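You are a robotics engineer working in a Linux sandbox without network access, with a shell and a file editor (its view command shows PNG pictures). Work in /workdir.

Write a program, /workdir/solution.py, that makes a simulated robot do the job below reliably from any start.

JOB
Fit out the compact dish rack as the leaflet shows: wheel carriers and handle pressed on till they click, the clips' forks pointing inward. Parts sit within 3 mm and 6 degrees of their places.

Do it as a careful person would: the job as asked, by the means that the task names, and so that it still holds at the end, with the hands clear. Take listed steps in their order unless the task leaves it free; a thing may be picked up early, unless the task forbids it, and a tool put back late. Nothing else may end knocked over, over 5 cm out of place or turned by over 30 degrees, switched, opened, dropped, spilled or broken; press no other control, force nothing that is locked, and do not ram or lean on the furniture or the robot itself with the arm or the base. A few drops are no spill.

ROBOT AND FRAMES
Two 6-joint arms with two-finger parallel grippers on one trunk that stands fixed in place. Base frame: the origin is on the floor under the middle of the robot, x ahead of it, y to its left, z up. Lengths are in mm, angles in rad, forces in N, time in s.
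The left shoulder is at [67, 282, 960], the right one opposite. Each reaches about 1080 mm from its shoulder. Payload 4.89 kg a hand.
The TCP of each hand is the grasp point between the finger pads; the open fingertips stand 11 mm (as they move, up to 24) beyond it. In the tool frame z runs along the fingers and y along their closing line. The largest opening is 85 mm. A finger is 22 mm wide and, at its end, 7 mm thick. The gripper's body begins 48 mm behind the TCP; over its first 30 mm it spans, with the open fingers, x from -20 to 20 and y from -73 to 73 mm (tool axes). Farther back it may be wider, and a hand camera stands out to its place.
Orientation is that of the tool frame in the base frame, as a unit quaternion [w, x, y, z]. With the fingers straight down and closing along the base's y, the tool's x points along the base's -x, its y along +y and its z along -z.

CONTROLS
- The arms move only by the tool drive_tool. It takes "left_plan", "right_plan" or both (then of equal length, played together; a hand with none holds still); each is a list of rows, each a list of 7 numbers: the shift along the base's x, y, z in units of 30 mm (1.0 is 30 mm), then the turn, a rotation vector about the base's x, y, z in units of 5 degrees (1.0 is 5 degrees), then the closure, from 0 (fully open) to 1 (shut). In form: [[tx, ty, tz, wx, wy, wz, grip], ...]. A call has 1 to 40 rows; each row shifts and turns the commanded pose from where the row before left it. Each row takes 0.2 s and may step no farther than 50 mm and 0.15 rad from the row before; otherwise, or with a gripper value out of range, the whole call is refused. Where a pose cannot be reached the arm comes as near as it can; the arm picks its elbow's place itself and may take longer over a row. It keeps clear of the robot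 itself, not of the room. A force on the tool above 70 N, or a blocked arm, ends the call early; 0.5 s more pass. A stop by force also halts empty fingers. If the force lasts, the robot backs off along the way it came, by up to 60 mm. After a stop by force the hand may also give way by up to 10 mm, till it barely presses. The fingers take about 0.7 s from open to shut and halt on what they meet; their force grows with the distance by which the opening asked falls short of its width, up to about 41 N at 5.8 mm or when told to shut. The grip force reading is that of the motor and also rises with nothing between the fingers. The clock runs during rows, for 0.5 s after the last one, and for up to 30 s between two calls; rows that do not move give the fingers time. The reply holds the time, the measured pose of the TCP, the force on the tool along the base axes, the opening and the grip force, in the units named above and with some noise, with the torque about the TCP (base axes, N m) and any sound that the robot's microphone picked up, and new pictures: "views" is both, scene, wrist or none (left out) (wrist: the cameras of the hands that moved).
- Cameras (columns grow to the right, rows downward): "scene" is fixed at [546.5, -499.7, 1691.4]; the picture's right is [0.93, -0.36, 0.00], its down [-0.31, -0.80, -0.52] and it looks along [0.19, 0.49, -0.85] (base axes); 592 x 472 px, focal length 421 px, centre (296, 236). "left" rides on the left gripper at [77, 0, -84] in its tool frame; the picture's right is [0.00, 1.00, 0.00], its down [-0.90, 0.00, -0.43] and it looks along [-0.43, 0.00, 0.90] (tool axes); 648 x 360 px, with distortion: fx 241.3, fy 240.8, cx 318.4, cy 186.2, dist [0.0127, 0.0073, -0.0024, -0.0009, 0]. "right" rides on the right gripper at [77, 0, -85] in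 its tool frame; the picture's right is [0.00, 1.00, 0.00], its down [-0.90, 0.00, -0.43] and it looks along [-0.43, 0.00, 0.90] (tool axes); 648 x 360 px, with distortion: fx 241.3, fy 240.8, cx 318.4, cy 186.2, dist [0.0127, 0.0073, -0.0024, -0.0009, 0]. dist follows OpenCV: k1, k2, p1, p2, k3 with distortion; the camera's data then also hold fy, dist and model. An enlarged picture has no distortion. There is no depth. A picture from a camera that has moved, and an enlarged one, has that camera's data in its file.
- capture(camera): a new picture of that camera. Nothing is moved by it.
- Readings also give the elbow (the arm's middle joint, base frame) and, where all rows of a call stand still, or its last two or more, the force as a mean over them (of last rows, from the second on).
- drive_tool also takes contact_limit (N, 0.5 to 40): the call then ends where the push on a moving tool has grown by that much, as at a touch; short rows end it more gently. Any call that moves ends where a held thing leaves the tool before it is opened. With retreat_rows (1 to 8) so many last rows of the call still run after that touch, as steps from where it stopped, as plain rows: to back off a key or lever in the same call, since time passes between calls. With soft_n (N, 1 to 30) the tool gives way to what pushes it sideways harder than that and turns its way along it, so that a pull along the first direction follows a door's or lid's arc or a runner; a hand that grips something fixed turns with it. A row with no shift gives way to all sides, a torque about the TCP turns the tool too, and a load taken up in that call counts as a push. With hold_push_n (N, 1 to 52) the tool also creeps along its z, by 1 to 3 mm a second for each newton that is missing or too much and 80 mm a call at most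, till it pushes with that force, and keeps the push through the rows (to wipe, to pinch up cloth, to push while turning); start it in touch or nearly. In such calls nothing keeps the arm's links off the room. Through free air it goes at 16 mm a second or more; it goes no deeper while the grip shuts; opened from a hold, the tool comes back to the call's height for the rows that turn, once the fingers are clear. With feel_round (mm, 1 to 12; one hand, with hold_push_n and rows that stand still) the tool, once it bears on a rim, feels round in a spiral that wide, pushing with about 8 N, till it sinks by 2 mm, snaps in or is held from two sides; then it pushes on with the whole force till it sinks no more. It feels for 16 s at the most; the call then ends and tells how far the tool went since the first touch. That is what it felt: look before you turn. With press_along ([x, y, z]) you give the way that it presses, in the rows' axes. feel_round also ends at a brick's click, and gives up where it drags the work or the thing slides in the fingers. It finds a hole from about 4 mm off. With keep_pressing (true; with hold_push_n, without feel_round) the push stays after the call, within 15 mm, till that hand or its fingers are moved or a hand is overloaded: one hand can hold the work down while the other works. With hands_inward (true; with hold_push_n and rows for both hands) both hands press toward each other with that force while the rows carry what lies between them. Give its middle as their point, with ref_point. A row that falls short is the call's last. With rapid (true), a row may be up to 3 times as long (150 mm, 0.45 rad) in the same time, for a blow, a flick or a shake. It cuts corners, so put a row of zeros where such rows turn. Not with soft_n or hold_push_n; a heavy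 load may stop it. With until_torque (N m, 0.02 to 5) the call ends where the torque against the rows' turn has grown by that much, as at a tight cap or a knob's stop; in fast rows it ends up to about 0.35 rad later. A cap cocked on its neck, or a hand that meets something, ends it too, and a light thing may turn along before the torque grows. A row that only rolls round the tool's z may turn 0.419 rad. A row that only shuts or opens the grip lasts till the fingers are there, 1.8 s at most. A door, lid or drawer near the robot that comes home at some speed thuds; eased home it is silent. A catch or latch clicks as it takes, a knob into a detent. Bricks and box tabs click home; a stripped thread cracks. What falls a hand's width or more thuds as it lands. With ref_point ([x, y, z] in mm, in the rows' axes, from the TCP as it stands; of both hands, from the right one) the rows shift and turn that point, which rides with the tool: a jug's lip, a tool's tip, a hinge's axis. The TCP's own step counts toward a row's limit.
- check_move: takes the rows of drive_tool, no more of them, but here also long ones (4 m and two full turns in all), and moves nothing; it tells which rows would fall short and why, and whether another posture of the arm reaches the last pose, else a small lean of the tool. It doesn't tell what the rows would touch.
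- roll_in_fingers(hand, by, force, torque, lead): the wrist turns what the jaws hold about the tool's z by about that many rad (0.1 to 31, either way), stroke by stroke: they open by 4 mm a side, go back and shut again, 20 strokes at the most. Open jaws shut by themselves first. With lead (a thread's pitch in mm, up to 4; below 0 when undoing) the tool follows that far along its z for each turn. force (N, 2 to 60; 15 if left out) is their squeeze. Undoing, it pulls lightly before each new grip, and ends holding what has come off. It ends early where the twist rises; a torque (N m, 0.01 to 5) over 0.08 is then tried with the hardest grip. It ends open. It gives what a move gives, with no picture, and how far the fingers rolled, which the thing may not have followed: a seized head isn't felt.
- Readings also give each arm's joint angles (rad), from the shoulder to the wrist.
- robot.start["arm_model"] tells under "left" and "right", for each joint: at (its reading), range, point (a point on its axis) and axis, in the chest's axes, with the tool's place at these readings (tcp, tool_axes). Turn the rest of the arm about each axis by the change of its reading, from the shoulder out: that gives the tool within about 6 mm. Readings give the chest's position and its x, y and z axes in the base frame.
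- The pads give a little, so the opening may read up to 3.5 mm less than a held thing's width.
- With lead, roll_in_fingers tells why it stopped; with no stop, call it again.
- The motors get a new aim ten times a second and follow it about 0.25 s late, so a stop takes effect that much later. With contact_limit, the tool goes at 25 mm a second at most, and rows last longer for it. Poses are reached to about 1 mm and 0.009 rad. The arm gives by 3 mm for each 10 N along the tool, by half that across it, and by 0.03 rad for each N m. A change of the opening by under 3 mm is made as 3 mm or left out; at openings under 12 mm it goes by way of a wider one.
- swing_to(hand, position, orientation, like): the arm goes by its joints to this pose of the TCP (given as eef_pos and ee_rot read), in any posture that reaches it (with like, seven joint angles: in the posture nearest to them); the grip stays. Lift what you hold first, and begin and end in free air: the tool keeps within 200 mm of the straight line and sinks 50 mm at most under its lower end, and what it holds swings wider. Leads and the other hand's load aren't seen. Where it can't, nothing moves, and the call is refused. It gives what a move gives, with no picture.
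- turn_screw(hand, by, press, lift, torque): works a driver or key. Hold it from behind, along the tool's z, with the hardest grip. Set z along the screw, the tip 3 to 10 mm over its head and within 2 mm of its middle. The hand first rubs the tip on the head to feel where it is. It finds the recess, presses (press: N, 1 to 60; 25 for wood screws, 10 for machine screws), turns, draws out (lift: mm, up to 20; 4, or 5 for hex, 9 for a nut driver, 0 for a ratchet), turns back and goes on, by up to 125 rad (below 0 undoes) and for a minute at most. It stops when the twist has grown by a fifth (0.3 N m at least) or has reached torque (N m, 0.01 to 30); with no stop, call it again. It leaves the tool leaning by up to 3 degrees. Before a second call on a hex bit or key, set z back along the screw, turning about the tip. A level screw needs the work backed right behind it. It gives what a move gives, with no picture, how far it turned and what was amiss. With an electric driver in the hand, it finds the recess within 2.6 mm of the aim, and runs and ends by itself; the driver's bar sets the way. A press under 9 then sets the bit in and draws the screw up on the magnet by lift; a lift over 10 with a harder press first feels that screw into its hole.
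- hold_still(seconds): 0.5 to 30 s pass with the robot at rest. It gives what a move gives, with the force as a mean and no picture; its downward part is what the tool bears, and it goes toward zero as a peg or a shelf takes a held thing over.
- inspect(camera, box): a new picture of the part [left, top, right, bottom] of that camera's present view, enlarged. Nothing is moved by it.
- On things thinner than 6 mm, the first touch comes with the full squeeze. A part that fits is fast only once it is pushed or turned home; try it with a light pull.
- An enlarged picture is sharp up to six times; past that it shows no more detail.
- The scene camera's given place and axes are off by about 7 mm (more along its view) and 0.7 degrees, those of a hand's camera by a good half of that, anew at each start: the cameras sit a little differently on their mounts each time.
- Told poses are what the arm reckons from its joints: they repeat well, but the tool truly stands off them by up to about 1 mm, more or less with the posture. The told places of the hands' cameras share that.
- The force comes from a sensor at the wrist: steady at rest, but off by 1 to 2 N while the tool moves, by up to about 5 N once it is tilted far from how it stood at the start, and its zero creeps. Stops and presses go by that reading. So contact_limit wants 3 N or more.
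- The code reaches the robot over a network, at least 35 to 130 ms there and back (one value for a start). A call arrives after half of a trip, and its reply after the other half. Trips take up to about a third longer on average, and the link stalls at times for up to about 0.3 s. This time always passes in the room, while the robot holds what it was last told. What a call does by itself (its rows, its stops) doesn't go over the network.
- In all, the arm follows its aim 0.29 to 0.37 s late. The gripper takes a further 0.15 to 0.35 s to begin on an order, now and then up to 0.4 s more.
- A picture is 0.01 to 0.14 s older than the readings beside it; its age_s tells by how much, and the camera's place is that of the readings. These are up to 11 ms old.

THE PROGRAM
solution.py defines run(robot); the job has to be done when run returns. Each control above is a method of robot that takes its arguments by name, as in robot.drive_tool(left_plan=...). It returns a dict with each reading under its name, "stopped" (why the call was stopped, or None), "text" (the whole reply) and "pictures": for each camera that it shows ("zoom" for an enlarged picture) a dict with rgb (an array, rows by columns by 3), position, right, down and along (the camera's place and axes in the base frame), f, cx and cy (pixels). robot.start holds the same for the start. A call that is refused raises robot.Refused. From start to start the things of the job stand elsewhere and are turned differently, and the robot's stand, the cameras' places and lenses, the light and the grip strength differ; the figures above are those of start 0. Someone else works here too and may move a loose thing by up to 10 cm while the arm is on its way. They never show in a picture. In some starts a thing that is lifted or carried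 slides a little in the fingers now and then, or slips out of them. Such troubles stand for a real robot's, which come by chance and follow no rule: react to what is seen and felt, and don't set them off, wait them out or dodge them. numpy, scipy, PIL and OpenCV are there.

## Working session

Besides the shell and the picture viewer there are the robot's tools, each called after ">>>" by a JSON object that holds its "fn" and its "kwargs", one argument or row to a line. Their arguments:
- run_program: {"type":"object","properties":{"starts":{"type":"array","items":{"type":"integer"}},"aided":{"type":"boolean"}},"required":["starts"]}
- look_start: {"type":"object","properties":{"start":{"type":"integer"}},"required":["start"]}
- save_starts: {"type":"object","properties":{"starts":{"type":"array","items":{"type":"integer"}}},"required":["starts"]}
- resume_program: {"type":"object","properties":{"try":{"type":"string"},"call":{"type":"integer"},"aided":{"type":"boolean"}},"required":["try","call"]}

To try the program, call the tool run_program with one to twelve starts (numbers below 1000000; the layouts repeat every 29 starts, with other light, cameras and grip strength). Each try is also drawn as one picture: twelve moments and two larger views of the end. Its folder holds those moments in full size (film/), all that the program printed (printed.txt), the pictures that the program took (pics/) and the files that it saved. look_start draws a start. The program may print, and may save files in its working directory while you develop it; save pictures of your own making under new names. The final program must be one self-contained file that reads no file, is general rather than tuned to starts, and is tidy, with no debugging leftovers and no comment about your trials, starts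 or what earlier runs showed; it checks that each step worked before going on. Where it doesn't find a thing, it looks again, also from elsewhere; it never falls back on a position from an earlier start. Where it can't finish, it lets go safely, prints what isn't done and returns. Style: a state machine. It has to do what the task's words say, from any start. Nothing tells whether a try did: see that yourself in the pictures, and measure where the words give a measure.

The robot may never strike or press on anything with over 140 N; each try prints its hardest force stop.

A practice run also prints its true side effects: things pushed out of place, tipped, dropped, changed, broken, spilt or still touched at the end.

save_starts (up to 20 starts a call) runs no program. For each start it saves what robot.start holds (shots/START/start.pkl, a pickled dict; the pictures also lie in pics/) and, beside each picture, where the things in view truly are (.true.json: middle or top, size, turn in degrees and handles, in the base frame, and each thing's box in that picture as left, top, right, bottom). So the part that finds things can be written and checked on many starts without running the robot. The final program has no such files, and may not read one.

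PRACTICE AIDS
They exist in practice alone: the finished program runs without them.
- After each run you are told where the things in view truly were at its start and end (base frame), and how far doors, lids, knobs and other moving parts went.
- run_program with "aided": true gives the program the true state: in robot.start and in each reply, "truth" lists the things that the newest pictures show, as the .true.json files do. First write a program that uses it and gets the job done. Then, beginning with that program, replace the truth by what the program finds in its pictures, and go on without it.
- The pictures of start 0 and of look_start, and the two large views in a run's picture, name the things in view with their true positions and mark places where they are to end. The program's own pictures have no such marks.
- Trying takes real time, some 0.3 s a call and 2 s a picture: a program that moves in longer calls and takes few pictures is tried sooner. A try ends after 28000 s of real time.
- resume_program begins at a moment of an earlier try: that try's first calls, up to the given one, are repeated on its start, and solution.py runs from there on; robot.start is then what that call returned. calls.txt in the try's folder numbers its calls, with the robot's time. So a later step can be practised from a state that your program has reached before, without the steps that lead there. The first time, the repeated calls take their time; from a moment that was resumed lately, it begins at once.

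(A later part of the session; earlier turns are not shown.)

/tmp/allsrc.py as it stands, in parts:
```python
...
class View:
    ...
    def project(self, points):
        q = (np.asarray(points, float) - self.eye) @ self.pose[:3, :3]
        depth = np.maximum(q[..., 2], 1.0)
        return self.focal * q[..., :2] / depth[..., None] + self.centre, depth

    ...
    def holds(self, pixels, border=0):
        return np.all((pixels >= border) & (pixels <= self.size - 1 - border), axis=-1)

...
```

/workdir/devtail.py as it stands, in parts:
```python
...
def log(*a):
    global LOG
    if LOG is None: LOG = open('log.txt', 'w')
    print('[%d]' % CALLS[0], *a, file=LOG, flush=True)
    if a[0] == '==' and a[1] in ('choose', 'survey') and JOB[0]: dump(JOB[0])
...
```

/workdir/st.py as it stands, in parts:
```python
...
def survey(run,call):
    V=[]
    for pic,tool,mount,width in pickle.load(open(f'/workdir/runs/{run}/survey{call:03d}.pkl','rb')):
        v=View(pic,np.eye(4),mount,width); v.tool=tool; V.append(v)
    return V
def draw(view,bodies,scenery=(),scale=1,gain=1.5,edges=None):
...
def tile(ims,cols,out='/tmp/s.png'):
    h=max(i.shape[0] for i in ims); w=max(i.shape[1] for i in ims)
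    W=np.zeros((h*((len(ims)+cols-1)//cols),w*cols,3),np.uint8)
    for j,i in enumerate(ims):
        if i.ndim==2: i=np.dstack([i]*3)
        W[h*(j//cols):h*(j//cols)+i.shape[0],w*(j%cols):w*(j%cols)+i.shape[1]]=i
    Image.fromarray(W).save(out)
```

```bash
cd /workdir && for s in 23 27; do echo "--- $s"; grep -v "odd \|  fitted\|aligned\|== \|pressed\|down off\|shut off" runs/025_start$s/log.txt | grep -A16 "TROUBLE the tine" | cut -c1-210; done; grep -h -B8 "slipped out\|stopped as it rose" runs/0[12]*/log.txt | grep "MOVE\|TROUBLE" | cut -c1-100 | tail -70 | paste - - | grep -v INJ | head -50
```

```text
--- 23
[430] TROUBLE the tine row slipped out
[455] stock {} divi.r0^(818,-367)0.82 tine.r1(764,277)0.77 divi.r0^(824,-288)0.75 divi.r0^(822,-328)0.75 clip.r0(769,-514)0.74 bask.r0(932,-440)0.72 hand.r1(607,169)0.70 clip.r0(601,-189)0.60
[455] MOVE tine row left r1(764,277) > r1(657,289) w32 tilt 7/7 cost 18.5
[458]     look#51 tine row shift [-1.34  1.02 -1.17] rot [ 0.05 -0.01  0.05] support 0.75 n 450
[462]     table off [ 0.24  0.28 -2.82] 0.1deg F [-0.6  0.4  2.1] M [-0.03 -0.06  0.01] w 36.5 contact 
[467]     look#52 tine row shift [ 0.5   0.39 -0.43] rot [0.14 0.32 0.13] support 0.78 n 421
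[471]     set off [-0.97 -0.44 -1.47] 0.3deg F [-0.5 -0.1  2. ] M [-0.02 -0.07  0.03] w 31.9 contact 
[473] MOVE tine row left r1(656,289) > r0(638,378) w32 tilt 37/60 cost 11.8
[476]     look#53 tine row shift [ 0.28  0.58 -0.53] rot [0.03 0.01 0.04] support 0.68 n 447
[482]     table off [ 0.2  -0.22 -1.81] 0.4deg F [-0.8  2.1  2.9] M [-0.17 -0.25  0.21] w 37.2 contact 
[487]     look#54 tine row shift [-0.02  0.51 -0.63] rot [-0.01  0.63  0.2 ] support 0.62 n 434
[489]     set off [ 0.06 -0.21 -0.81] 0.1deg F [-1.8 -4.4  1.1] M [ 0.19 -0.02  0.51] w 31.9 contact 
[491] MOVE tine row left r0(637,377) > S4 w12 tilt 0/0 cost 1.5
[494]     look#55 tine row shift [-0.72  0.9  -0.31] rot [ 0.01 -0.   -0.05] support 0.94 n 179
[503]     look#56 tine row shift [ 0.72  0.34 -0.58] rot [0.4  0.22 0.03] support 0.93 n 134
[504]     look#57 rack shift [-1.28  1.19 -1.23] rot [-0.04 -0.05 -0.06] support 0.71 n 1262
[508]     in off [ 0.33 -0.03 -0.17] 0.2deg F [-0.4 -0.4  0.7] M [ 0.07 -0.03  0.01] w 12.0 contact 
--- 27
[268] TROUBLE the tine row slipped out
[293] stock {'tine row': 1} divi.r0^(935,-152)0.83 divi.r0^(930,-192)0.78 tine.r0(905,417)0.77 divi.r0^(924,-230)0.73 hand.r4(703,366)0.72 bask.r0(938,-314)0.67 clip.r0(732,-339)0.54 clip.r0(1026,-91)0.53
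[315] stock {'tine row': 1} divi.r0^(934,-151)0.89 divi.r0^(924,-230)0.79 divi.r0^(930,-191)0.78 hand.r1(702,366)0.75 tine.r0(905,417)0.75 bask.r0(938,-314)0.67 clip.r0(732,-339)0.59 clip.r0(1026,-91)0.53
[337] stock {} tine.r0(905,417)0.80 divi.r0^(935,-152)0.78 divi.r0^(925,-231)0.77 hand.r1(702,366)0.76 divi.r0^(931,-192)0.75 bask.r0(938,-314)0.69 clip.r0(732,-339)0.56 clip.r0(1026,-91)0.50 tine.r0(1102,481)0
[337] MOVE tine row left r0(905,417) > S3 w12 tilt 0/0 cost 0.3
[340]     look#37 tine row shift [ 0.76 -0.42 -0.27] rot [ 0.    0.04 -0.07] support 0.97 n 185
[348]     look#38 tine row shift [-0.83  0.13 -0.55] rot [0.05 0.3  0.1 ] support 0.85 n 137
[349]     look#39 rack shift [-0.06  0.65 -0.84] rot [-0.17 -0.12 -0.26] support 0.69 n 1634
[353]     in off [ 0.12  0.47 -0.6 ] 0.4deg F [-0.1  0.4  0.4] M [-0.07 -0.1   0.02] w 11.9 contact 
[357]     look#40 tine row shift [-0.64  0.28 -0.91] rot [ 0.   0.1 -0.1] support 0.94 n 178
[378] stock {} divi.r0^(935,-152)0.83 divi.r0^(930,-192)0.78 divi.r0^(925,-231)0.76 hand.r1(702,366)0.70 bask.r0(939,-314)0.68 clip.r0(732,-339)0.55 clip.r0(1026,-91)0.52 tine.r0(1102,482)0.46
[378] MOVE tine row left r0(1102,482) > r0(932,482) w0 tilt 25/25 cost 17.2
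[381]     look#41 tine row shift [-1.96  0.18 -0.61] rot [-0.02 -0.08 -0.15] support 0.81 n 385
[384]     touch off [ 0.68 -0.2  -1.52] 0.2deg F [ 1.8 -0.6  0.2] M [0.07 0.19 0.07] w 0.0 contact 
[385]     dragged off [ 2.33  0.08 -1.92] 0.3deg F [ 3.4 -1.3  4.3] M [0.13 0.17 0.09] w 0.0  
[408] stock {} divi.r0^(934,-152)0.82 divi.r0^(930,-192)0.76 divi.r0^(924,-231)0.75 tine.r0(937,484)0.74 hand.r4(703,366)0.71 bask.r0(938,-314)0.67 clip.r0(732,-339)0.53 clip.r0(1026,-91)0.52
[408] MOVE tine row left r0(937,484) > S4 w32 tilt 15/15 cost 5.0
[24] MOVE wheel carrier right r0(754,-216) > S0 w36 tilt 0/0 cost 1.5	[32] TROUBLE the right hand was stopped as it rose
[355] TROUBLE something is in the way of setting down the wheel carrier	[358] TROUBLE the wheel carrier slipped out
[455] MOVE wheel carrier left r0(687,522) > S0 w36 tilt 0/0 cost 1.7	[466] TROUBLE the wheel carrier slipped out
[606] TROUBLE the wheel carrier doesn't go home	[609] TROUBLE the wheel carrier slipped out
[182] MOVE tine row left r0(752,352) > S0 w12 tilt 0/0 cost 0.3	[192] TROUBLE the tine row slipped out
[301] MOVE tine row left r0(1057,322) > S4 w32 tilt 30/30 cost 6.7	[310] TROUBLE the tine row slipped out
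[169] MOVE wheel carrier right r1(964,-68) > r1(695,-296) w32 tilt 35/35 cost 14.4	[178] TROUBLE the right hand was stopped as it rose
[308] MOVE tine row left r0(807,424) > S1 w12 tilt 0/0 cost 0.3	[317] TROUBLE the left hand was stopped as it rose
[192] MOVE wheel carrier left r1(984,151) > r1(689,-241) w32 tilt 15/15 cost 15.2	[205] TROUBLE the wheel carrier slipped out
[290] MOVE tine row left r0(798,348) > S0 w12 tilt 0/0 cost 0.3	[299] TROUBLE the left hand was stopped as it rose
[309] MOVE tine row left r0(805,266) > S3 w12 tilt 0/0 cost 0.3	[319] TROUBLE the tine row slipped out
[344] MOVE tine row left r0(775,27) > S3 w12 tilt 1/0 cost 0.3	[353] TROUBLE the tine row slipped out
[592] MOVE handle left r0(687,440) > S0 w18 tilt 0/0 cost 1.8	[601] TROUBLE the handle slipped out
[299] MOVE divider right r0(918,-237) > S1 w6 tilt 2/0 cost 0.4	[312] TROUBLE the divider slipped out
[428] TROUBLE the clip slipped out	[258] MOVE basket right r0(880,-414) > S0 w3 tilt 0/0 cost 0.3
[273] TROUBLE the basket slipped out	[565] MOVE clip left r0(655,-315) > S1 w20 tilt 15/15 cost 2.8
[580] TROUBLE the clip slipped out	[265] TROUBLE the divider slipped out
[333] TROUBLE the divider slipped out	[438] TROUBLE the clip slipped out
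[245] TROUBLE the basket slipped out	[257] MOVE tine row left r0(973,169) > S3 w32 tilt 15/15 cost 5.0
[270] TROUBLE the tine row slipped out	[581] TROUBLE the handle slipped out
[259] TROUBLE the divider slipped out	[40] TROUBLE the wheel carrier slipped out
[324] MOVE tine row left r0(695,356) > S2 w12 tilt 0/0 cost 0.3	[335] TROUBLE the tine row slipped out
[502] MOVE divider right r0(889,-223) > S2 w6 tilt 1/0 cost 0.4	[515] TROUBLE the divider slipped out
[87] MOVE wheel carrier left r0(738,-152) > S3 w36 tilt 0/0 cost 1.9	[98] TROUBLE the wheel carrier slipped out
[275] TROUBLE the tine row slipped out	[502] MOVE divider right r0(885,-169) > S2 w6 tilt 2/2 cost 1.0
[513] TROUBLE the divider slipped out	[392] TROUBLE the clip slipped out
[153] MOVE tine row left r0(739,269) > S1 w12 tilt 0/0 cost 0.3	[165] TROUBLE the tine row slipped out
[279] TROUBLE the basket slipped out	[48] MOVE wheel carrier right r1(645,-208) > r0(738,-258) w36 tilt 60/30 cost 7.3
[57] TROUBLE the right hand was stopped as it rose	[181] MOVE tine row left r0(688,392) > S4 w12 tilt 0/0 cost 1.3
[190] TROUBLE the tine row slipped out	[43] MOVE wheel carrier right r0(698,-412) > S0 w36 tilt 0/0 cost 0.7
[50] TROUBLE the right hand was stopped as it rose	[422] MOVE tine row left r0(978,254) > r0(688,298) w12 tilt 15/15 cost 5.0
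[430] TROUBLE the tine row slipped out	[258] MOVE tine row left r0(903,414) > S3 w12 tilt 0/0 cost 0.3
[268] TROUBLE the tine row slipped out	[476] MOVE handle left r0(662,3) > r0(732,244) w18 tilt 16/16 cost 1.3
[489] TROUBLE the left hand was stopped as it rose	
```

```bash
cd /workdir && python3 - <<'E'
import re,glob
R=[]
for f in sorted(glob.glob('runs/02[0-5]_start*/log.txt'))+sorted(glob.glob('runs/019_start*/log.txt')):
    L=[l for l in open(f) if '] stock' in l]
    for k,l in enumerate(L):
        miss=re.search(r'\{.*\}',l).group(0)
        it=re.findall(r'(\S+\))(\d\.\d\d)',l)
        low=[a+b for a,b in it if float(b)<0.52 and '^' not in a]
        if (low or miss!='{}') and (k==0 or f[5:8] in('023','025')): print(f.split('/')[1],l[:6],miss,*low)
E
cat t28.py
```

```text
021_start12 [24] s {} clip.r0(632,-385)0.48
021_start4 [24] s {} whee.r1(681,-447)0.46
022_start4 [24] s {} whee.r1(681,-447)0.47
023_start31 [359]  {} whee.r2(669,-227)0.49
023_start32 [24] s {} clip.r0(669,-205)0.50
023_start33 [24] s {} whee.r1(682,-448)0.46
023_start38 [24] s {} whee.r0(640,-317)0.51 clip.r0(674,-445)0.50
025_start26 [181]  {} clip.r0(836,-322)0.50
025_start27 [24] s {'tine row': 1}
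025_start27 [293]  {'tine row': 1}
025_start27 [315]  {'tine row': 1}
025_start27 [337]  {} clip.r0(1026,-91)0.50 tine.r0(1102,481)0.45
025_start27 [378]  {} tine.r0(1102,482)0.46
025_start27 [582]  {} clip.r0(1002,-195)0.50
025_start36 [122]  {} clip.r0(662,-424)0.49
025_start41 [24] s {} clip.r0(632,-384)0.51
019_start18 [24] s {} clip.r0(670,-465)0.51
from st import *
import resource
import st
if "-v" in sys.argv: sys.argv.remove("-v"); st.log=lambda *a: a[0]=="  odd" and print(*a)
for a in sys.argv[1:]:
    run,call=a.split(':'); call=int(call)
    S=sorted(int(f[-6:-3]) for f in glob.glob(f'runs/{run}/state*.gz')); prev=max([s for s in S if s<call] or [call])
    j=state(run,prev); V=survey(run,call); t=time.time()
    if prev==call: j.scene.parts=[]; j.scene.holder=None
    sc=j.scene; sc.take_stock(Survey(V,sc.table))
    print(a,'%.0fs'%(time.time()-t),resource.getrusage(0).ru_maxrss//1000,'MB',{k.name: sc.missing(k) for k in LEAFLET_ORDER if sc.missing(k)}, ' '.join('%s.r%d%s(%d,%d)%.2f' % (p.kind.name[:4], p.kind.rest_of(p.pose), '^' * p.propped, *p.pose[:2, 3], p.score) for p in sc.loose()))
```

```bash
cd /workdir && cat > t61.py <<'E'
from st import *
run,call=sys.argv[1],int(sys.argv[2]); P=np.array(eval(sys.argv[3]),float)
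V=survey(run,call); ims=[]
for k,v in enumerate(V):
    px,d=v.project(P)
    if v.holds(px,-30):
        im=draw(v,[]); cv2.circle(im,tuple(int(x) for x in px),6,(255,0,0),1); cv2.putText(im,str(k),(5,20),0,.7,(255,255,0),2); ims.append(im)
tile(ims,2)
E
OMP_NUM_THREADS=1 python3 t61.py 025_start27 293 "(1102,482,772)"
```

```text
(no output)
```

View /tmp/s.png

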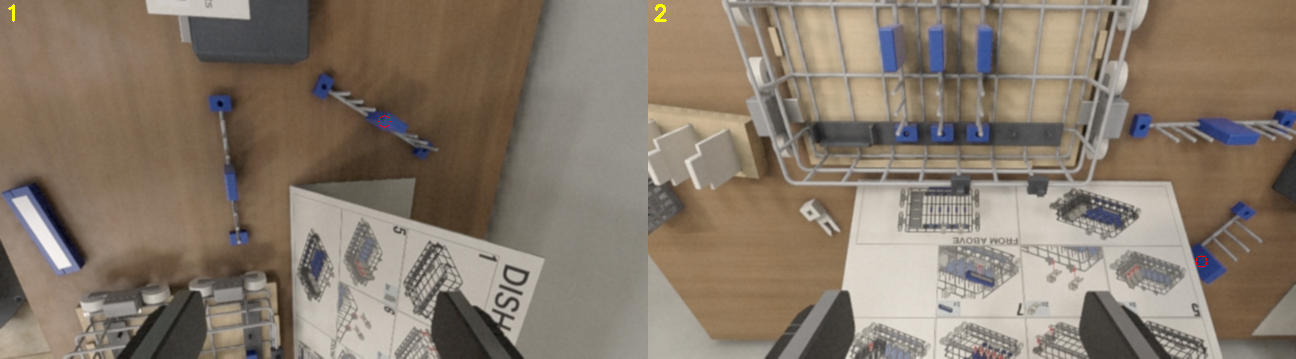

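```bash
cd /workdir && ls && wc -l src/*.py && cat src/e_find.py
```

```text
ba.py
bench.py
bench_truth.pkl
build.sh
d_left.npy
d_right.npy
dev.py
devtail.py
e1.py
e2.py
e3.py
e4.py
ed.py
fit_parts.py
fit_rack.py
fit_rack2.py
fit_rack3.py
geo.py
inject.py
lint.py
metro.py
mkinject.py
mkresume.py
mont.py
off.py
old
ortho.py
ortho2.py
part_basket.pkl
part_cl.pkl
part_clip.pkl
part_cu.pkl
part_divs.pkl
part_handle.pkl
part_tine.pkl
pics
rack0.pkl
rack1.pkl
rack2.pkl
resume.py
runs
sheet.py
shots
solution.py
src
st.py
start0
stats.py
t1.py
t10.py
t11.py
t12.py
t13.py
t14.py
t15.py
t16.py
t17.py
t17b.py
t18.py
t19.py
t2.py
t20.py
t21.py
t22.py
t23.py
t24.py
t25.py
t26.py
t27.py
t28.py
t29.py
t3.py
t30.py
t31.py
t32.py
t33.py
t34.py
t35.py
t36.py
t37.py
t38.py
t4.py
t40.py
t41.py
t42.py
t43.py
t44.py
t45.py
t46.py
t47.py
t48.py
t49.py
t5.py
t50.py
t51.py
t52.py
t53.py
t54.py
t55.py
t56.py
t57.py
t58.py
t59.py
t6.py
t60.py
t61.py
t7.py
t8.py
t9.py
truth.py
   147 src/a_geometry.py
   146 src/c_shapes.py
   148 src/c_u_kinds.py
   310 src/d_view.py
   203 src/e_find.py
   143 src/f_arm.py
   315 src/g_scene.py
   291 src/h_plan.py
   431 src/i_job.py
  2134 total


# ---------------------------------------------------------------- finding things on the table

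CELL, CORNER, CELLS = 2.0, (440.0, -800.0), (420, 800)
PLACES = CELL * np.moveaxis(np.indices(CELLS), 0, -1) + CORNER


def cells_of(points):
    return tuple(np.clip((points[..., k] - CORNER[k]) / CELL + 0.5, 0, CELLS[k] - 1).astype(np.intp) for k in (0, 1))


def disc(radius):
    reach = int(round(radius / CELL))
    return cv2.getStructuringElement(cv2.MORPH_ELLIPSE, (2 * reach + 1,) * 2)


def depth_within(mask):
    return cv2.distanceTransform(mask.astype(np.uint8), cv2.DIST_L2, 3).clip(0, 500) * CELL


def opened(mask, radius):
    return depth_within(depth_within(mask) <= radius) <= radius


def closed(mask, radius):
    return ~opened(~mask, radius)


def steepest_rise(profile):
    return int(ndimage.correlate1d(profile, [-1] * 6 + [1] * 6, mode="nearest").argmax())


class Survey:
    """What a set of views shows on level planes above the table.

    top marks what lies within the table's near and right edges.
    """

    def __init__(self, views, table):
        self.views, self.table, self.layers = views, table, {}
        self.masks = [view.masks for view in views]
        bare = self.shows("table", 0).astype(float)
        right = steepest_rise(bare.mean(axis=0))
        near = steepest_rise(bare[:, right:].mean(axis=1))
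        self.top = np.zeros(CELLS, np.uint8)
        self.top[near:, right:] = 1

    def laid_out(self, images, height):
        for view, image in zip(self.views, images):
            plane = np.column_stack([CELL * Y, CELL * X, np.r_[CORNER, self.table + height] - view.eye])
            lens = np.column_stack([view.focal * X, view.focal * Y, np.r_[view.centre, 1]])
            yield cv2.warpPerspective(image / np.float32(255), lens @ view.pose[:3, :3].T @ plane, CELLS[::-1],
                                      flags=cv2.INTER_LINEAR | cv2.WARP_INVERSE_MAP)

    def shows(self, tint, height):
        """The share of the views that show this tint at each place of the plane."""
        key = tint, int(round(height / 3))
        if key not in self.layers:
            total = sum(self.laid_out([m[tint] for m in self.masks], 3 * key[1]))
            share = total if tint == "seen" else total / np.maximum(self.shows("seen", height), 0.5)
            self.layers[key] = share.astype(np.float16)
        return self.layers[key]

    def open_at(self, height, onto="timber"):
        """Whether some view looks through each place of the plane onto bare wood."""
        key = "open", onto, int(round(height / 3))
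        if key not in self.layers:
            best = functools.reduce(np.maximum, self.laid_out([m[onto] for m in self.masks], 3 * key[2]))
            self.layers[key] = best.astype(np.float16)
        return self.layers[key]

    def candidates(self, solids, rest, count, period=360, clearest=None):
        """The likeliest poses of a shape that lies in this rest pose and looks the same after a period's turn."""
        yaws = np.arange(0, period, 3 if solids is RACK else 6)
        groups, ring, anchor = template(solids, rest, clearest)
        start = (self.shows(*anchor[:2]) > 0.45) & (cv2.erode(self.top, disc(2)) > 0)
        start[1::2], start[:, 1::2] = False, False
        places = PLACES[start]
        merits = np.zeros((len(yaws), len(places)))
        floor, trust = np.where(self.top, self.open_at(0), 0.7), np.where(self.top, 1.0, 0.35)
        for row, yaw in zip(merits, yaws):
            R = turn(Z, yaw)[:2, :2]
            alive, merit = np.arange(len(places)), np.ones(len(places))
            for tint, points in groups:
                under = [cells_of(places[alive] + R @ p[:2]) for p in points]
                merit *= np.mean([self.shows(tint, p[2])[c] * trust[c] for p, c in zip(points, under)], axis=0) ** (1 / len(groups))
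                alive, merit = alive[merit > 0.45], merit[merit > 0.45]
            around = [cells_of(places[alive] + R @ p[:2]) for p in ring]
            row[alive] = merit * np.mean([np.maximum(floor[c], self.open_at(p[2])[c]) for p, c in zip(ring, around)], axis=0)
        found = []
        while len(found) < count and merits.size and merits.max() > 0.3:
            k, n = np.unravel_index(merits.argmax(), merits.shape)
            found.append((merits[k, n], frame(turn(Z, yaws[k]), np.r_[places[n], self.table]) @ shifted(rest, np.r_[-anchor[2], 0])))
            alike = np.abs((yaws - yaws[k] + period / 2) % period - period / 2) < 50
            merits[np.ix_(alike, np.linalg.norm(places - places[n], axis=1) < 25)] = 0
        return found

    def tumbled(self, kind, bodies, floor, ground, allowed, count):
        """The poses, turned any way, in which a part's contour best runs round something that these bodies don't explain.

        Its middle is within the allowed places, and it has to lie above the floor and to touch the ground.
        """
        random, middle, size = np.random.default_rng(0), kind.points.mean(axis=0), np.linalg.norm(np.ptp(kind.points, axis=0)) / 2
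        others = [Body([s for s in b.solids if s.tint != "wood"], b.pose) for b in bodies]
        tints = {s.tint for s in kind.solids} - {"hole", "slot", "steel", "wire"}
        own = [np.sqrt(np.max([m[tint] for tint in tints], axis=0) * np.float32(255)) for m in self.masks]
        votes = [o * (1 - np.float32(0.5) * v.silhouette(others, 1.0)) - np.float32(0.3) * m["timber"] for o, v, m in zip(own, self.views, self.masks)]
        core = [np.insert(PLACES[allowed & (sum(self.laid_out(votes, h)) > 0.5 * np.maximum(self.shows("seen", h), 1.5))], 2, h, axis=1)
                for h in range(3, 150, 6)]
        core = np.concatenate(core) + self.table * Z
        ways, points, normals = contours(kind)

        def merits(poses, blur):
            placed, centres = apply_each(poses, kind.points[:24]), apply_each(poses, [middle])[:, 0]
            pairs = np.concatenate([points - 0.6 * blur * normals, points + blur * normals], axis=1)
            total, seen = np.zeros((2, len(poses)))
            for view, vote in zip(self.views, votes):
                rows = np.flatnonzero(view.holds(view.project(centres)[0]))
                if len(rows):
                    sights = np.einsum("nij,ni->nj", poses[rows, :3, :3], centres[rows] - view.eye)
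                    pixels = view.project(apply_each(poses[rows], pairs[np.abs(sights @ ways.T).argmax(axis=1)]))[0]
                    values = cv2.remap(cv2.GaussianBlur(vote / 255, (0, 0), blur / 2), pixels.astype(np.float32), None, cv2.INTER_LINEAR)
                    inside, outside = np.split(values, 2, axis=1)
                    total[rows] += (inside - outside).mean(axis=1)
                    seen[rows] += 1
            cells, height = cells_of(placed), placed[..., 2] - self.table
            afloat, sunk = ramp((height - ground[cells]).min(axis=1), 6, 40), ramp((floor[cells] - height).max(axis=1), 3, 30)
            return (total / np.maximum(seen, 2) - afloat - sunk) * allowed[cells_of(centres)], placed[:, :8]

        if not len(core):
            return []
        poses = np.tile(np.eye(4), (30000, 1, 1))
        poses[:, :3, :3] = Rotation.from_quat(random.normal(size=(len(poses), 4))).as_matrix()
        anchors = poses[:, :3, :3] @ random.choice(kind.points, len(poses))[:, :, None]
        poses[:, :3, 3] = random.choice(core, len(poses)) - anchors[..., 0]
        for scatter, kept in ((9, 600), (7, 400), (5, 250), (4, 150), (3, 80), (2, 40), (1.2, 20), (0, count)):
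            merit, marks = merits(poses, 2 + scatter / 3)
            left, best = np.argsort(-merit)[:5000], []
            while len(left) and len(best) < kept:
                best.append(left[0])
                left = left[np.abs(marks[left] - marks[left[0]]).max(axis=(1, 2)) > 12]
            if not scatter:
                return [poses[k] for k in best if merit[k] > 0.1]
            poses = poses[np.resize(best, 14000)]
            steps = scatter * random.normal(size=(len(poses), 6)) * (np.arange(len(poses)) >= len(best))[:, None]
            centres = apply_each(poses, [middle])[:, 0] + 0.7 * steps[:, :3]
            poses[:, :3, :3] = Rotation.from_rotvec(steps[:, 3:] / size).as_matrix() @ poses[:, :3, :3]
            poses[:, :3, 3] = centres - poses[:, :3, :3] @ middle

    def strangers(self, bodies):
        """The likely and the greatest possible heights of things other than the table and these bodies.

        A wide pale thing is the leaflet, which leans back; others hide more than they fill.
        """
        odd = [(m["seen"] - m["timber"]) * ~v.silhouette(bodies, 5.0) for v, m in zip(self.views, self.masks)]
        standing = (sum(self.laid_out(odd, 0)) > 0.5) | (self.shows("seen", 0) < 0.5)
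        standing &= (self.open_at(0, "table") < 0.7) & (cv2.erode(self.top, disc(8)) > 0)
        standing, heights = opened(standing, 6), np.zeros(CELLS, np.float32)
        for height in range(15, 301, 15):
            heights[closed(standing, 10)] = height
            standing &= self.open_at(height, "table") < 0.7
        leaflet = depth_within(~opened(closed((heights > 0) & (self.shows("pale", 0) > 0.5), 20), 45)) < 25
        slope = 12 + 1.9 * CELL * np.cumsum(leaflet & (heights > 0), axis=0, dtype=np.float32)
        possible = np.where(leaflet, np.minimum(heights, slope), heights)
        return np.where(leaflet, possible, np.minimum(heights, 90 + 2 * depth_within(heights > 0))), possible


def template(solids, rest, clearest):
    """Points on a resting shape's upper faces by tint, points just around it, and the anchor they start from."""
    corners = apply(rest, corners_of(solids))
    low, high = corners.min(axis=0) - 10, corners.max(axis=0) + 10
    pitch = max(1.0, (high - low).max() / 150)
    grid = np.stack(np.meshgrid(*[np.arange(low[k], high[k], pitch) for k in (0, 1)], [500.0], indexing="ij"), axis=-1)[:, :, 0]
    distance, which = first_hit(Body(solids, rest), grid.reshape(-1, 3), -Z)
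    grid[..., 2] -= np.minimum(distance, 500).reshape(grid.shape[:2])
    tints = np.array([s.tint for s in solids] + ["table"])[which].reshape(grid.shape[:2])
    depths = {tint: ndimage.distance_transform_edt(tints == tint) * pitch for tint in sorted(set(tints.ravel()) - {"table", "wire", "hole", "slot"})}
    main = clearest or max(depths, key=lambda tint: depths[tint].max() - 99 * (tint == "steel"))
    anchor = grid.reshape(-1, 3)[depths[main].argmax()]
    offset = np.r_[anchor[:2], 0]
    groups = [(tint, spread_out(grid[depth >= min(3.0, depth.max())] - offset, 14)) for tint, depth in depths.items()]
    away, (rows, columns) = ndimage.distance_transform_edt(tints == "table", return_indices=True)
    grid[..., 2] = grid[rows, columns, 2]
    return groups, spread_out(grid[np.abs(away * pitch - 6) <= pitch] - offset, 28), (main, anchor[2], anchor[:2])


@functools.lru_cache(maxsize=None)
def contours(kind):
    """Lines of sight, and for each of them points on a part's contour with their outward normals."""
    ways = spread_out(unit(np.random.default_rng(0).normal(size=(4000, 3))), 400)
    ways, middle, found = ways[ways[:, 2] > 0], kind.points.mean(axis=0), []
    steps = np.linspace(-1.1, 1.1, 90) * np.linalg.norm(kind.corners - middle, axis=1).max()
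    for way in ways:
        axes = np.array([unit(np.cross(way, X)), unit(np.cross(way, np.cross(way, X)))])
        grid = middle - 300 * way + np.stack(np.meshgrid(steps, steps, indexing="ij"), axis=-1) @ axes
        distance = first_hit(Body(kind.solids, np.eye(4)), grid.reshape(-1, 3), way)[0].reshape(grid.shape[:2])
        covered = np.isfinite(distance)
        rim = covered & ~ndimage.binary_erosion(covered)
        outward = -unit(np.stack(np.gradient(ndimage.gaussian_filter(1.0 * covered, 1)), axis=-1)[rim]) @ axes
        points = grid[rim] + distance[rim][:, None] * way + 0.4 * (steps[1] - steps[0]) * outward
        found.append(np.resize(spread_out(np.hstack([points, outward]), 28), (28, 6)))
    return ways, *np.split(np.array(found), 2, axis=2)
```

```bash
cd /workdir && cat src/g_scene.py
```

```text
# ---------------------------------------------------------------- what stands on the table

LOOSE_SPREAD = (3, 3, 0.7, 0.003, 0.003, 0.07)
LEANING_SPREAD = (2, 2, 1.0, 0.025, 0.025, 0.03)
TUMBLED_SPREAD = (6, 6, 5, 0.15, 0.15, 0.15)
FITTED_SPREAD = (2, 2, 2, 0.02, 0.02, 0.02)
RACK_SPREAD = (4, 4, 1.5, 0.001, 0.001, 0.02)
MOVED_SPREAD = (8, 8, 4, 0.025, 0.025, 0.04)
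NEAR_SPREAD = (1.5, 1.5, 1.0, 0.003, 0.003, 0.005)
HELD_SPREAD = (2.0, 0.5, 2.0, 0.012, 0.06, 0.02)
SLIPPED_SPREAD = (6.0, 0.5, 6.0, 0.015, 0.25, 0.02)
SIDEWAYS_SPREAD = (0.1, 0.6, 0.1, 0.012, 0.001, 0.02)
OFF_SEAT = 3.3


class Part:
    """A part and where it is. seat is the number of its seat once it is fitted; a propped part doesn't lie on the table."""

    def __init__(self, kind, pose, propped=False):
        self.kind, self.pose, self.propped, self.seat, self.stuck = kind, pose, propped, None, False

    @property
    def body(self):
        return Body(self.kind.solids, self.pose)

    @property
    def askew(self):
        return self.kind.rests[self.kind.rest_of(self.pose)][2, :3] @ self.pose[2, :3] < np.cos(np.radians(6))

    def touches(self, body):
        return np.sum(depth_inside(body.solids, apply(inverse(body.pose) @ self.pose, self.kind.points)) > -1) > 10


def right_way_up(kind, pose, views, scenery):
    """The pose, or the one turned over if this is the handle and its marks say so."""
    if kind is not HANDLE:
        return pose
    kept, turned = (mark_evidence(views, Body(kind.solids, T), HANDLE_MARKS, scenery) for T in (pose, pose @ TURNED_OVER))
    return pose @ TURNED_OVER if turned > kept + 0.2 else pose


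def swing(view, pose, angle):
    """A held part's pose after it has turned between the pads."""
    return twist(np.r_[0, 0, 0, angle * view.tool[:3, 1]], view.tool[:3, 3]) @ pose


def swung_to_tip(view, pose, corner):
    """A held divider's pose, swung between the pads till this lower corner lies where its narrow side is seen to end."""
    strip = view.project(apply(pose, corner + np.arange(55, -70, -0.5)[:, None] * Z))[0]
    light = light_of(view.colours(strip[None]))[0]
    change = np.abs(light[12:] - light[:-12])
    first = np.argmax(change > 0.2)
    tip = strip[first + 6 + change[first:first + 12].argmax()]
    swings = [swing(view, pose, angle) for angle in np.arange(-0.3, 0.3, 0.002)]
    return min(swings, key=lambda T: np.linalg.norm(view.project(apply(T, corner))[0] - tip)) if change[first] > 0.2 else pose


def fit_held(view, kind, pose, scenery):
    """Measures a part in the fingers.

    A divider that is seen edge-on shows little but its tip. The handle may slide far along its length and still look much the same.
    """
    body, axes = Body(kind.solids, pose), {"axes": view.tool[:3, :3], "centre": view.tool[:3, 3]}
    eye = apply(inverse(pose), view.eye)
    if kind is DIVIDER and abs(eye[0]) < 10 and abs(eye[1]) > 40:
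        pose = swung_to_tip(view, fit_pose([view], body, scenery, SIDEWAYS_SPREAD, 3, **axes)[0], 25.5 * np.sign(eye[1]) * Y)
        return fit_pose([view], Body(kind.solids, pose), scenery, HELD_SPREAD, **axes)
    pose, fit = fit_pose([view], body, scenery, HELD_SPREAD, 10, 5, **axes)
    if kind is HANDLE:
        def merit(found):
            return found[1].support * likeness([view], Body(kind.solids, found[0]), scenery) * (found[1].count > 30)

        if merit((pose, fit)) > 0.55:
            return pose, fit
        slid = max((fit_far_off([view], Body(kind.solids, body.pose @ frame(None, slide * Y)), scenery, SLIPPED_SPREAD, **axes)
                    for slide in range(-60, 61, 20)), key=merit)
        return slid if merit(slid) > merit((pose, fit)) + 0.13 else (pose, fit)
    if fit.support < 0.8:
        swung = [fit_far_off([view], Body(kind.solids, swing(view, body.pose, angle)), scenery, SLIPPED_SPREAD, **axes)
                 for angle in ((0,) if fit.support > 0.6 else (0, -0.45, 0.45, -0.9, 0.9))]
        slipped, better = max(swung, key=lambda found: found[1].lead_over(fit))
        if better.support > 0.6 and better.lead_over(fit) > 0.2:
            return slipped, better
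    return pose, fit


class Scene:
    def __init__(self):
        self.table = 740.0
        self.rack = self.holder = None
        self.top, self.strangers = np.ones(CELLS, np.uint8), np.zeros((2, *CELLS), np.float32)
        self.parts, self.lost, self.reliefs = [], [], {}

    def fixtures(self):
        return [Body(solids, pose) for solids, pose in ((RACK, self.rack), (HOLDER, self.holder)) if pose is not None]

    def bodies(self, without=None, near=None):
        """Everything known, or only what lies near a point."""
        parts = [p for p in self.parts if p is not without and (near is None or np.linalg.norm(p.pose[:2, 3] - near[:2]) < 230)]
        return self.fixtures() + [p.body for p in parts]

    def loose(self, kind=None):
        return [p for p in self.parts if p.seat is None and kind in (None, p.kind)]

    def fitted(self, kind):
        return [p for p in self.parts if p.seat is not None and p.kind is kind]

    def host_of(self, kind):
        """The body that parts of this kind go onto, if it is in place."""
        if kind.host is None:
            return Body(RACK, self.rack)
        return next((p.body for p in self.fitted(kind.host)), None)

    def strays(self):
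        """The loose parts that lie in the rack."""
        return [p for p in self.loose() if p.propped and np.all(np.abs(apply(inverse(self.rack), middle_of(p.body))[:2]) < (135, 200))]

    def still_lost(self):
        return any(self.missing(part.kind) for part in self.lost)

    def empty_seats(self, kind):
        return sorted(set(range(len(kind.seats))) - {p.seat for p in self.fitted(kind)})

    def missing(self, kind):
        return len(self.empty_seats(kind)) - len(self.loose(kind))

    def find_rack(self, survey):
        """Its rough pose. The posts and the handle's plate tell its ends apart."""
        for _, rough in survey.candidates(RACK, np.eye(4), 1, period=180):
            pose, fit = fit_pose(survey.views, Body(RACK, rough), [], RACK_SPREAD, 12)
            if fit.support > 0.35:
                return max((pose, pose @ HALF_TURN), key=lambda T: fit_pose(
                    survey.views, Body(RACK[-7:], T), [Body(RACK[:-7], T)], (1, 1, 1, 1e-3, 1e-3, 1e-3))[1].support)
        return None

    def align(self, views):
        """Shifts one hand's views so that they show the rack where it is known to be, unless the rack has moved."""
        fitted = [part for part in self.parts if part.seat is not None]
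        rack, fit = fit_pose(views, Body(RACK, self.rack), [part.body for part in fitted], NEAR_SPREAD, 4)
        log("  aligned", rack[:3, 3] - self.rack[:3, 3], round(fit.support, 2))  #DEV
        if fit.support < 0.45:
            moved, better = fit_far_off(views, Body(RACK, self.rack), [], MOVED_SPREAD)
            if better.lead_over(fit) > 0.1:
                for part in fitted:
                    part.pose = moved @ inverse(self.rack) @ part.pose
                self.rack = rack = moved
        for view in views:
            view.tool = self.rack @ inverse(rack) @ view.tool

    def find_holder(self, survey):
        """The block that the dividers stand in, as long as one of them is left there."""
        found = [(0.5, self.holder)]
        for slot, period in zip(HOLDER_SLOTS, (360, 180)):
            stocked = HOLDER + [Solid(apply(slot, s.corners), s.tint, s.radius) for s in DIVIDER.solids]
            for _, rough in survey.candidates(stocked, np.eye(4), 7, period, "white"):
                if not Part(DIVIDER, rough).touches(Body(RACK, self.rack)):
                    pose, fit = fit_pose(survey.views, Body(stocked, rough), [Body(RACK, self.rack)], LOOSE_SPREAD, 9)
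                    found.append((fit.support, pose))
        return max(found, key=lambda f: f[0])[1]

    def fit_tumbled(self, views, kind, rough, scenery):
        """The pose and fit of a part that may lie any way, and whether it is propped up rather than level on the table."""
        pose, fit = fit_far_off(views, Body(kind.solids, rough), scenery, TUMBLED_SPREAD)
        level, level_fit = fit_pose(views, Body(kind.solids, kind.settled(pose, self.table)), scenery, LOOSE_SPREAD, 4)
        return (pose, fit, True) if fit.lead_over(level_fit) > 0.1 else (level, level_fit, False)

    def locate(self, views, part, scenery):
        """Measures a loose part. One that doesn't fit as it is thought to lie may be leaning on something."""
        spread = LEANING_SPREAD if part.propped else LOOSE_SPREAD
        pose, fit = fit_pose(views, part.body, scenery, spread, 10, 5 if len(views) == 1 else 1)
        if fit.support < 0.8:
            other, better, propped = self.fit_tumbled(views, part.kind, part.pose, scenery)
            if better.support > 0.6 and better.lead_over(fit) > 0.15:
                pose, fit, part.propped = other, better, propped
        part.pose = right_way_up(part.kind, pose, views, scenery)
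        return fit

    def sightings(self, survey, propped):
        """Everything that may be a part that lies on the table or is propped up in one of these poses, with a score."""
        fixed = self.bodies()
        for part in propped:
            part.pose, fit = fit_pose(survey.views, part.body, fixed, LEANING_SPREAD, 6)
            yield fit.support * likeness(survey.views, part.body, fixed), part
        for kind in LEAFLET_ORDER:
            count = len(self.empty_seats(kind))
            for rank, rest in enumerate(kind.looks if count else ()):
                period = 360 // len(kind.twins) if abs(rest[2, 2]) > 0.9 else 360
                for merit, rough in survey.candidates(kind.solids, rest, count + 3, period):
                    pose, fit = fit_pose(survey.views, Body(kind.solids, rough), fixed, LOOSE_SPREAD, 9)
                    score = 0.93 ** rank * np.sqrt(merit) * fit.support * likeness(survey.views, Body(kind.solids, pose), fixed)
                    yield score, Part(kind, pose)

    def odd_sightings(self, survey, kind):
        """Everything that may be a lost part of this kind that fell onto other things, with a score."""
        known, host, last = self.bodies(), self.host_of(kind), [p.pose for p in self.lost if p.kind is kind]
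        floor, ground = self.heights([Body(BOARD, self.rack), *self.fixtures()[1:]]), cv2.dilate(self.heights(known), disc(4))
        roughs = [host.pose @ kind.seats[seat] for seat in self.empty_seats(kind) if host]
        for pose in last:
            points = apply(pose, kind.points)
            roughs.append(shifted(pose, (self.table + ground[cells_of(points)] - points[:, 2]).max() * Z))
        away = np.min([np.linalg.norm(PLACES - pose[:2, 3], axis=-1) for pose in last], axis=0)
        unfurnished = (depth_within(~opened(self.strangers[1] > 0, 45)) > 12) & (survey.top > 0)
        for near, far, count in ((0, 50, 16), (50, 100, 10), (100, 190, 8)):
            roughs += survey.tumbled(kind, known, floor, ground, unfurnished & (away >= near) & (away < far), count)
        found, random = [], np.random.default_rng(0)
        for _ in range(3):
            for rough in roughs:
                pose, fit, propped = self.fit_tumbled(survey.views, kind, rough, known)
                part = Part(kind, pose, propped)
                score = 0.85 * fit.support * np.sqrt(likeness(survey.views, part.body, known, 0.9))
                score *= ramp(fit.count, 0, 80) * ramp(away[cells_of(middle_of(part.body))], 600, 80)
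                log("  odd", kind.name, middle_of(part.body).round(), round(fit.support, 2), fit.count, round(score, 2), round(self.sunk(part), 1))  #DEV
                found.append((score * (self.sunk(part) < 4), part))
            found.sort(key=lambda sighting: -sighting[0])
            found = [f for k, f in enumerate(found) if all(kind.offset(f[1].pose, g[1].pose) > 5 for g in found[:k])]
            roughs = [twist(random.normal(0, TUMBLED_SPREAD), middle_of(part.body)) @ part.pose for _, part in found[:5] * 3]
        return [sighting for sighting in found if sighting[0] > 0.36]

    def sunk(self, part):
        """How deep a part would reach into the table or the wooden things on it."""
        points = apply(part.pose, part.kind.points)
        floor = self.heights([Body(BOARD, self.rack), *self.fixtures()[1:]])
        return np.max(self.table + cv2.erode(floor, disc(4))[cells_of(points)] - points[:, 2])

    def admit(self, sightings, least):
        """Takes the best sightings for parts, as long as they are wanted and their place is free."""
        for score, part in sorted(sightings, key=lambda sighting: -sighting[0]):
            rivals = [p.body for p in self.parts if p.kind is part.kind] if part.propped else self.bodies()
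            if score > least and self.missing(part.kind) and not any(map(part.touches, rivals)):
                part.score = score  #DEV
                self.parts.append(part)

    def check_fitted(self, views):
        """Counts a fitted part as loose again if it isn't seen on its seat."""
        fitted = [p for p in self.parts if p.seat is not None]
        for part in fitted:
            scenery = self.fixtures() + [p.body for p in fitted if p is not part]
            pose, fit = fit_pose(views, part.body, scenery, FITTED_SPREAD, 6)
            if fit.support < 0.65 or part.kind.offset(pose, part.pose) > OFF_SEAT:
                other, better = fit_far_off(views, part.body, scenery, TUMBLED_SPREAD)
                pose, fit = (other, better) if better.lead_over(fit) > 0.15 else (pose, fit)
            log("  fitted", part.kind.name, part.seat, round(part.kind.offset(pose, part.pose), 1), round(fit.support, 2), fit.count)  #DEV
            if fit.support < 0.3 or part.kind.offset(pose, part.pose) > (part.kind.engage if part.kind.clicks else OFF_SEAT):
                part.pose, part.propped, part.seat, part.stuck = pose, True, None, False

    def take_stock(self, survey):
        """Replaces the loose parts and the unknown obstacles by what the survey shows."""
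        self.check_fitted(survey.views)
        before = self.loose()
        propped = [Part(p.kind, p.pose, propped=True) for p in before if p.propped]
        self.parts = [p for p in self.parts if p.seat is not None]
        self.holder = self.find_holder(survey)
        if self.holder is not None:
            propped += [Part(DIVIDER, self.holder @ slot, propped=True) for slot in HOLDER_SLOTS]
        sightings = list(self.sightings(survey, propped))
        self.admit(sightings, 0.45)
        self.lost = [p for p in self.lost + before if self.missing(p.kind) and not any(p.touches(q.body) for q in self.loose(p.kind))]
        self.admit(sightings + [s for kind in {p.kind for p in self.lost} for s in self.odd_sightings(survey, kind)], 0.3)
        for part in self.loose():
            self.locate(survey.views, part, self.bodies(part, near=part.pose[:3, 3]))
        self.top, self.strangers = survey.top, np.array(survey.strangers(self.bodies()))

    def relief(self, body):
        """The cells that a body covers, and its heights above the table there."""
        key = id(body.solids), body.pose.tobytes()
        if key not in self.reliefs:
            rows, columns = cells_of(apply(body.pose, corners_of(body.solids)))
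            window = np.s_[rows.min():rows.max() + 1, columns.min():columns.max() + 1]
            above = np.insert(PLACES[window], 2, self.table + 500, axis=-1)
            drop = first_hit(body, above.reshape(-1, 3), -Z)[0].reshape(above.shape[:2])
            self.reliefs[key] = window, np.maximum(500 - drop, 0)
        return self.reliefs[key]

    def heights(self, bodies):
        heights = np.zeros(CELLS, np.float32)
        for window, relief in map(self.relief, bodies):
            heights[window] = np.maximum(heights[window], relief)
        return heights


class Obstacles:
    """Height maps of all but one part. Whatever is above them can also go straight up."""

    def __init__(self, scene, without=None):
        self.table = scene.table
        heights, possible = np.maximum(scene.strangers[0], scene.heights(scene.bodies(without))), scene.strangers[1]
        self.tight, self.roomy, self.ample = (self.grown(heights, margin) for margin in (2.0, 9.0, 20.0))
        self.doubtful = self.grown(possible, 6.0)
        self.wide = self.table + cv2.dilate(heights, np.ones((41, 41), np.uint8))
        self.room = np.minimum(depth_within(heights == 0), depth_within(scene.top > 0))

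    def grown(self, heights, margin):
        heights = cv2.dilate(heights, disc(margin))
        return self.table + heights + margin * (heights > 0)

    def placed(self, arm, joints, points):
        """Cells and heights of points in the tool frame, and whether the links behind the hand are clear."""
        poses, (bend, end, inner, outer) = arm.links(joints)
        points = apply_each(poses.astype(np.float32), points.astype(np.float32))
        links = np.stack([outer, inner, (inner + end) / 2, end, 1.3 * end - 0.3 * inner, 0.8 * end + 0.2 * bend], axis=1)
        return cells_of(points), points[..., 2], (links[..., 2] - 62 > self.wide[cells_of(links)]).all(axis=1)

    def cost(self, arm, joints, points):
        """How close the arm and these points come to things; infinite where they touch."""
        cells, height, clear = self.placed(arm, joints, points)
        close = (height < self.roomy[cells]).sum(axis=1)
        cost = 1.5 * ramp(close, -10, 40) * (close > 0) + 3.0 * (height < self.doubtful[cells]).any(axis=1)
        return np.where(clear & (height > self.tight[cells]).all(axis=1), cost, np.inf)

    def passable(self, arm, joints, points):
        """Whether there is room enough to move through these postures at speed."""
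        cells, height, clear = self.placed(arm, joints, points)
        return clear.all() and (height > np.maximum(self.ample[cells], self.table + 20)).all()
```

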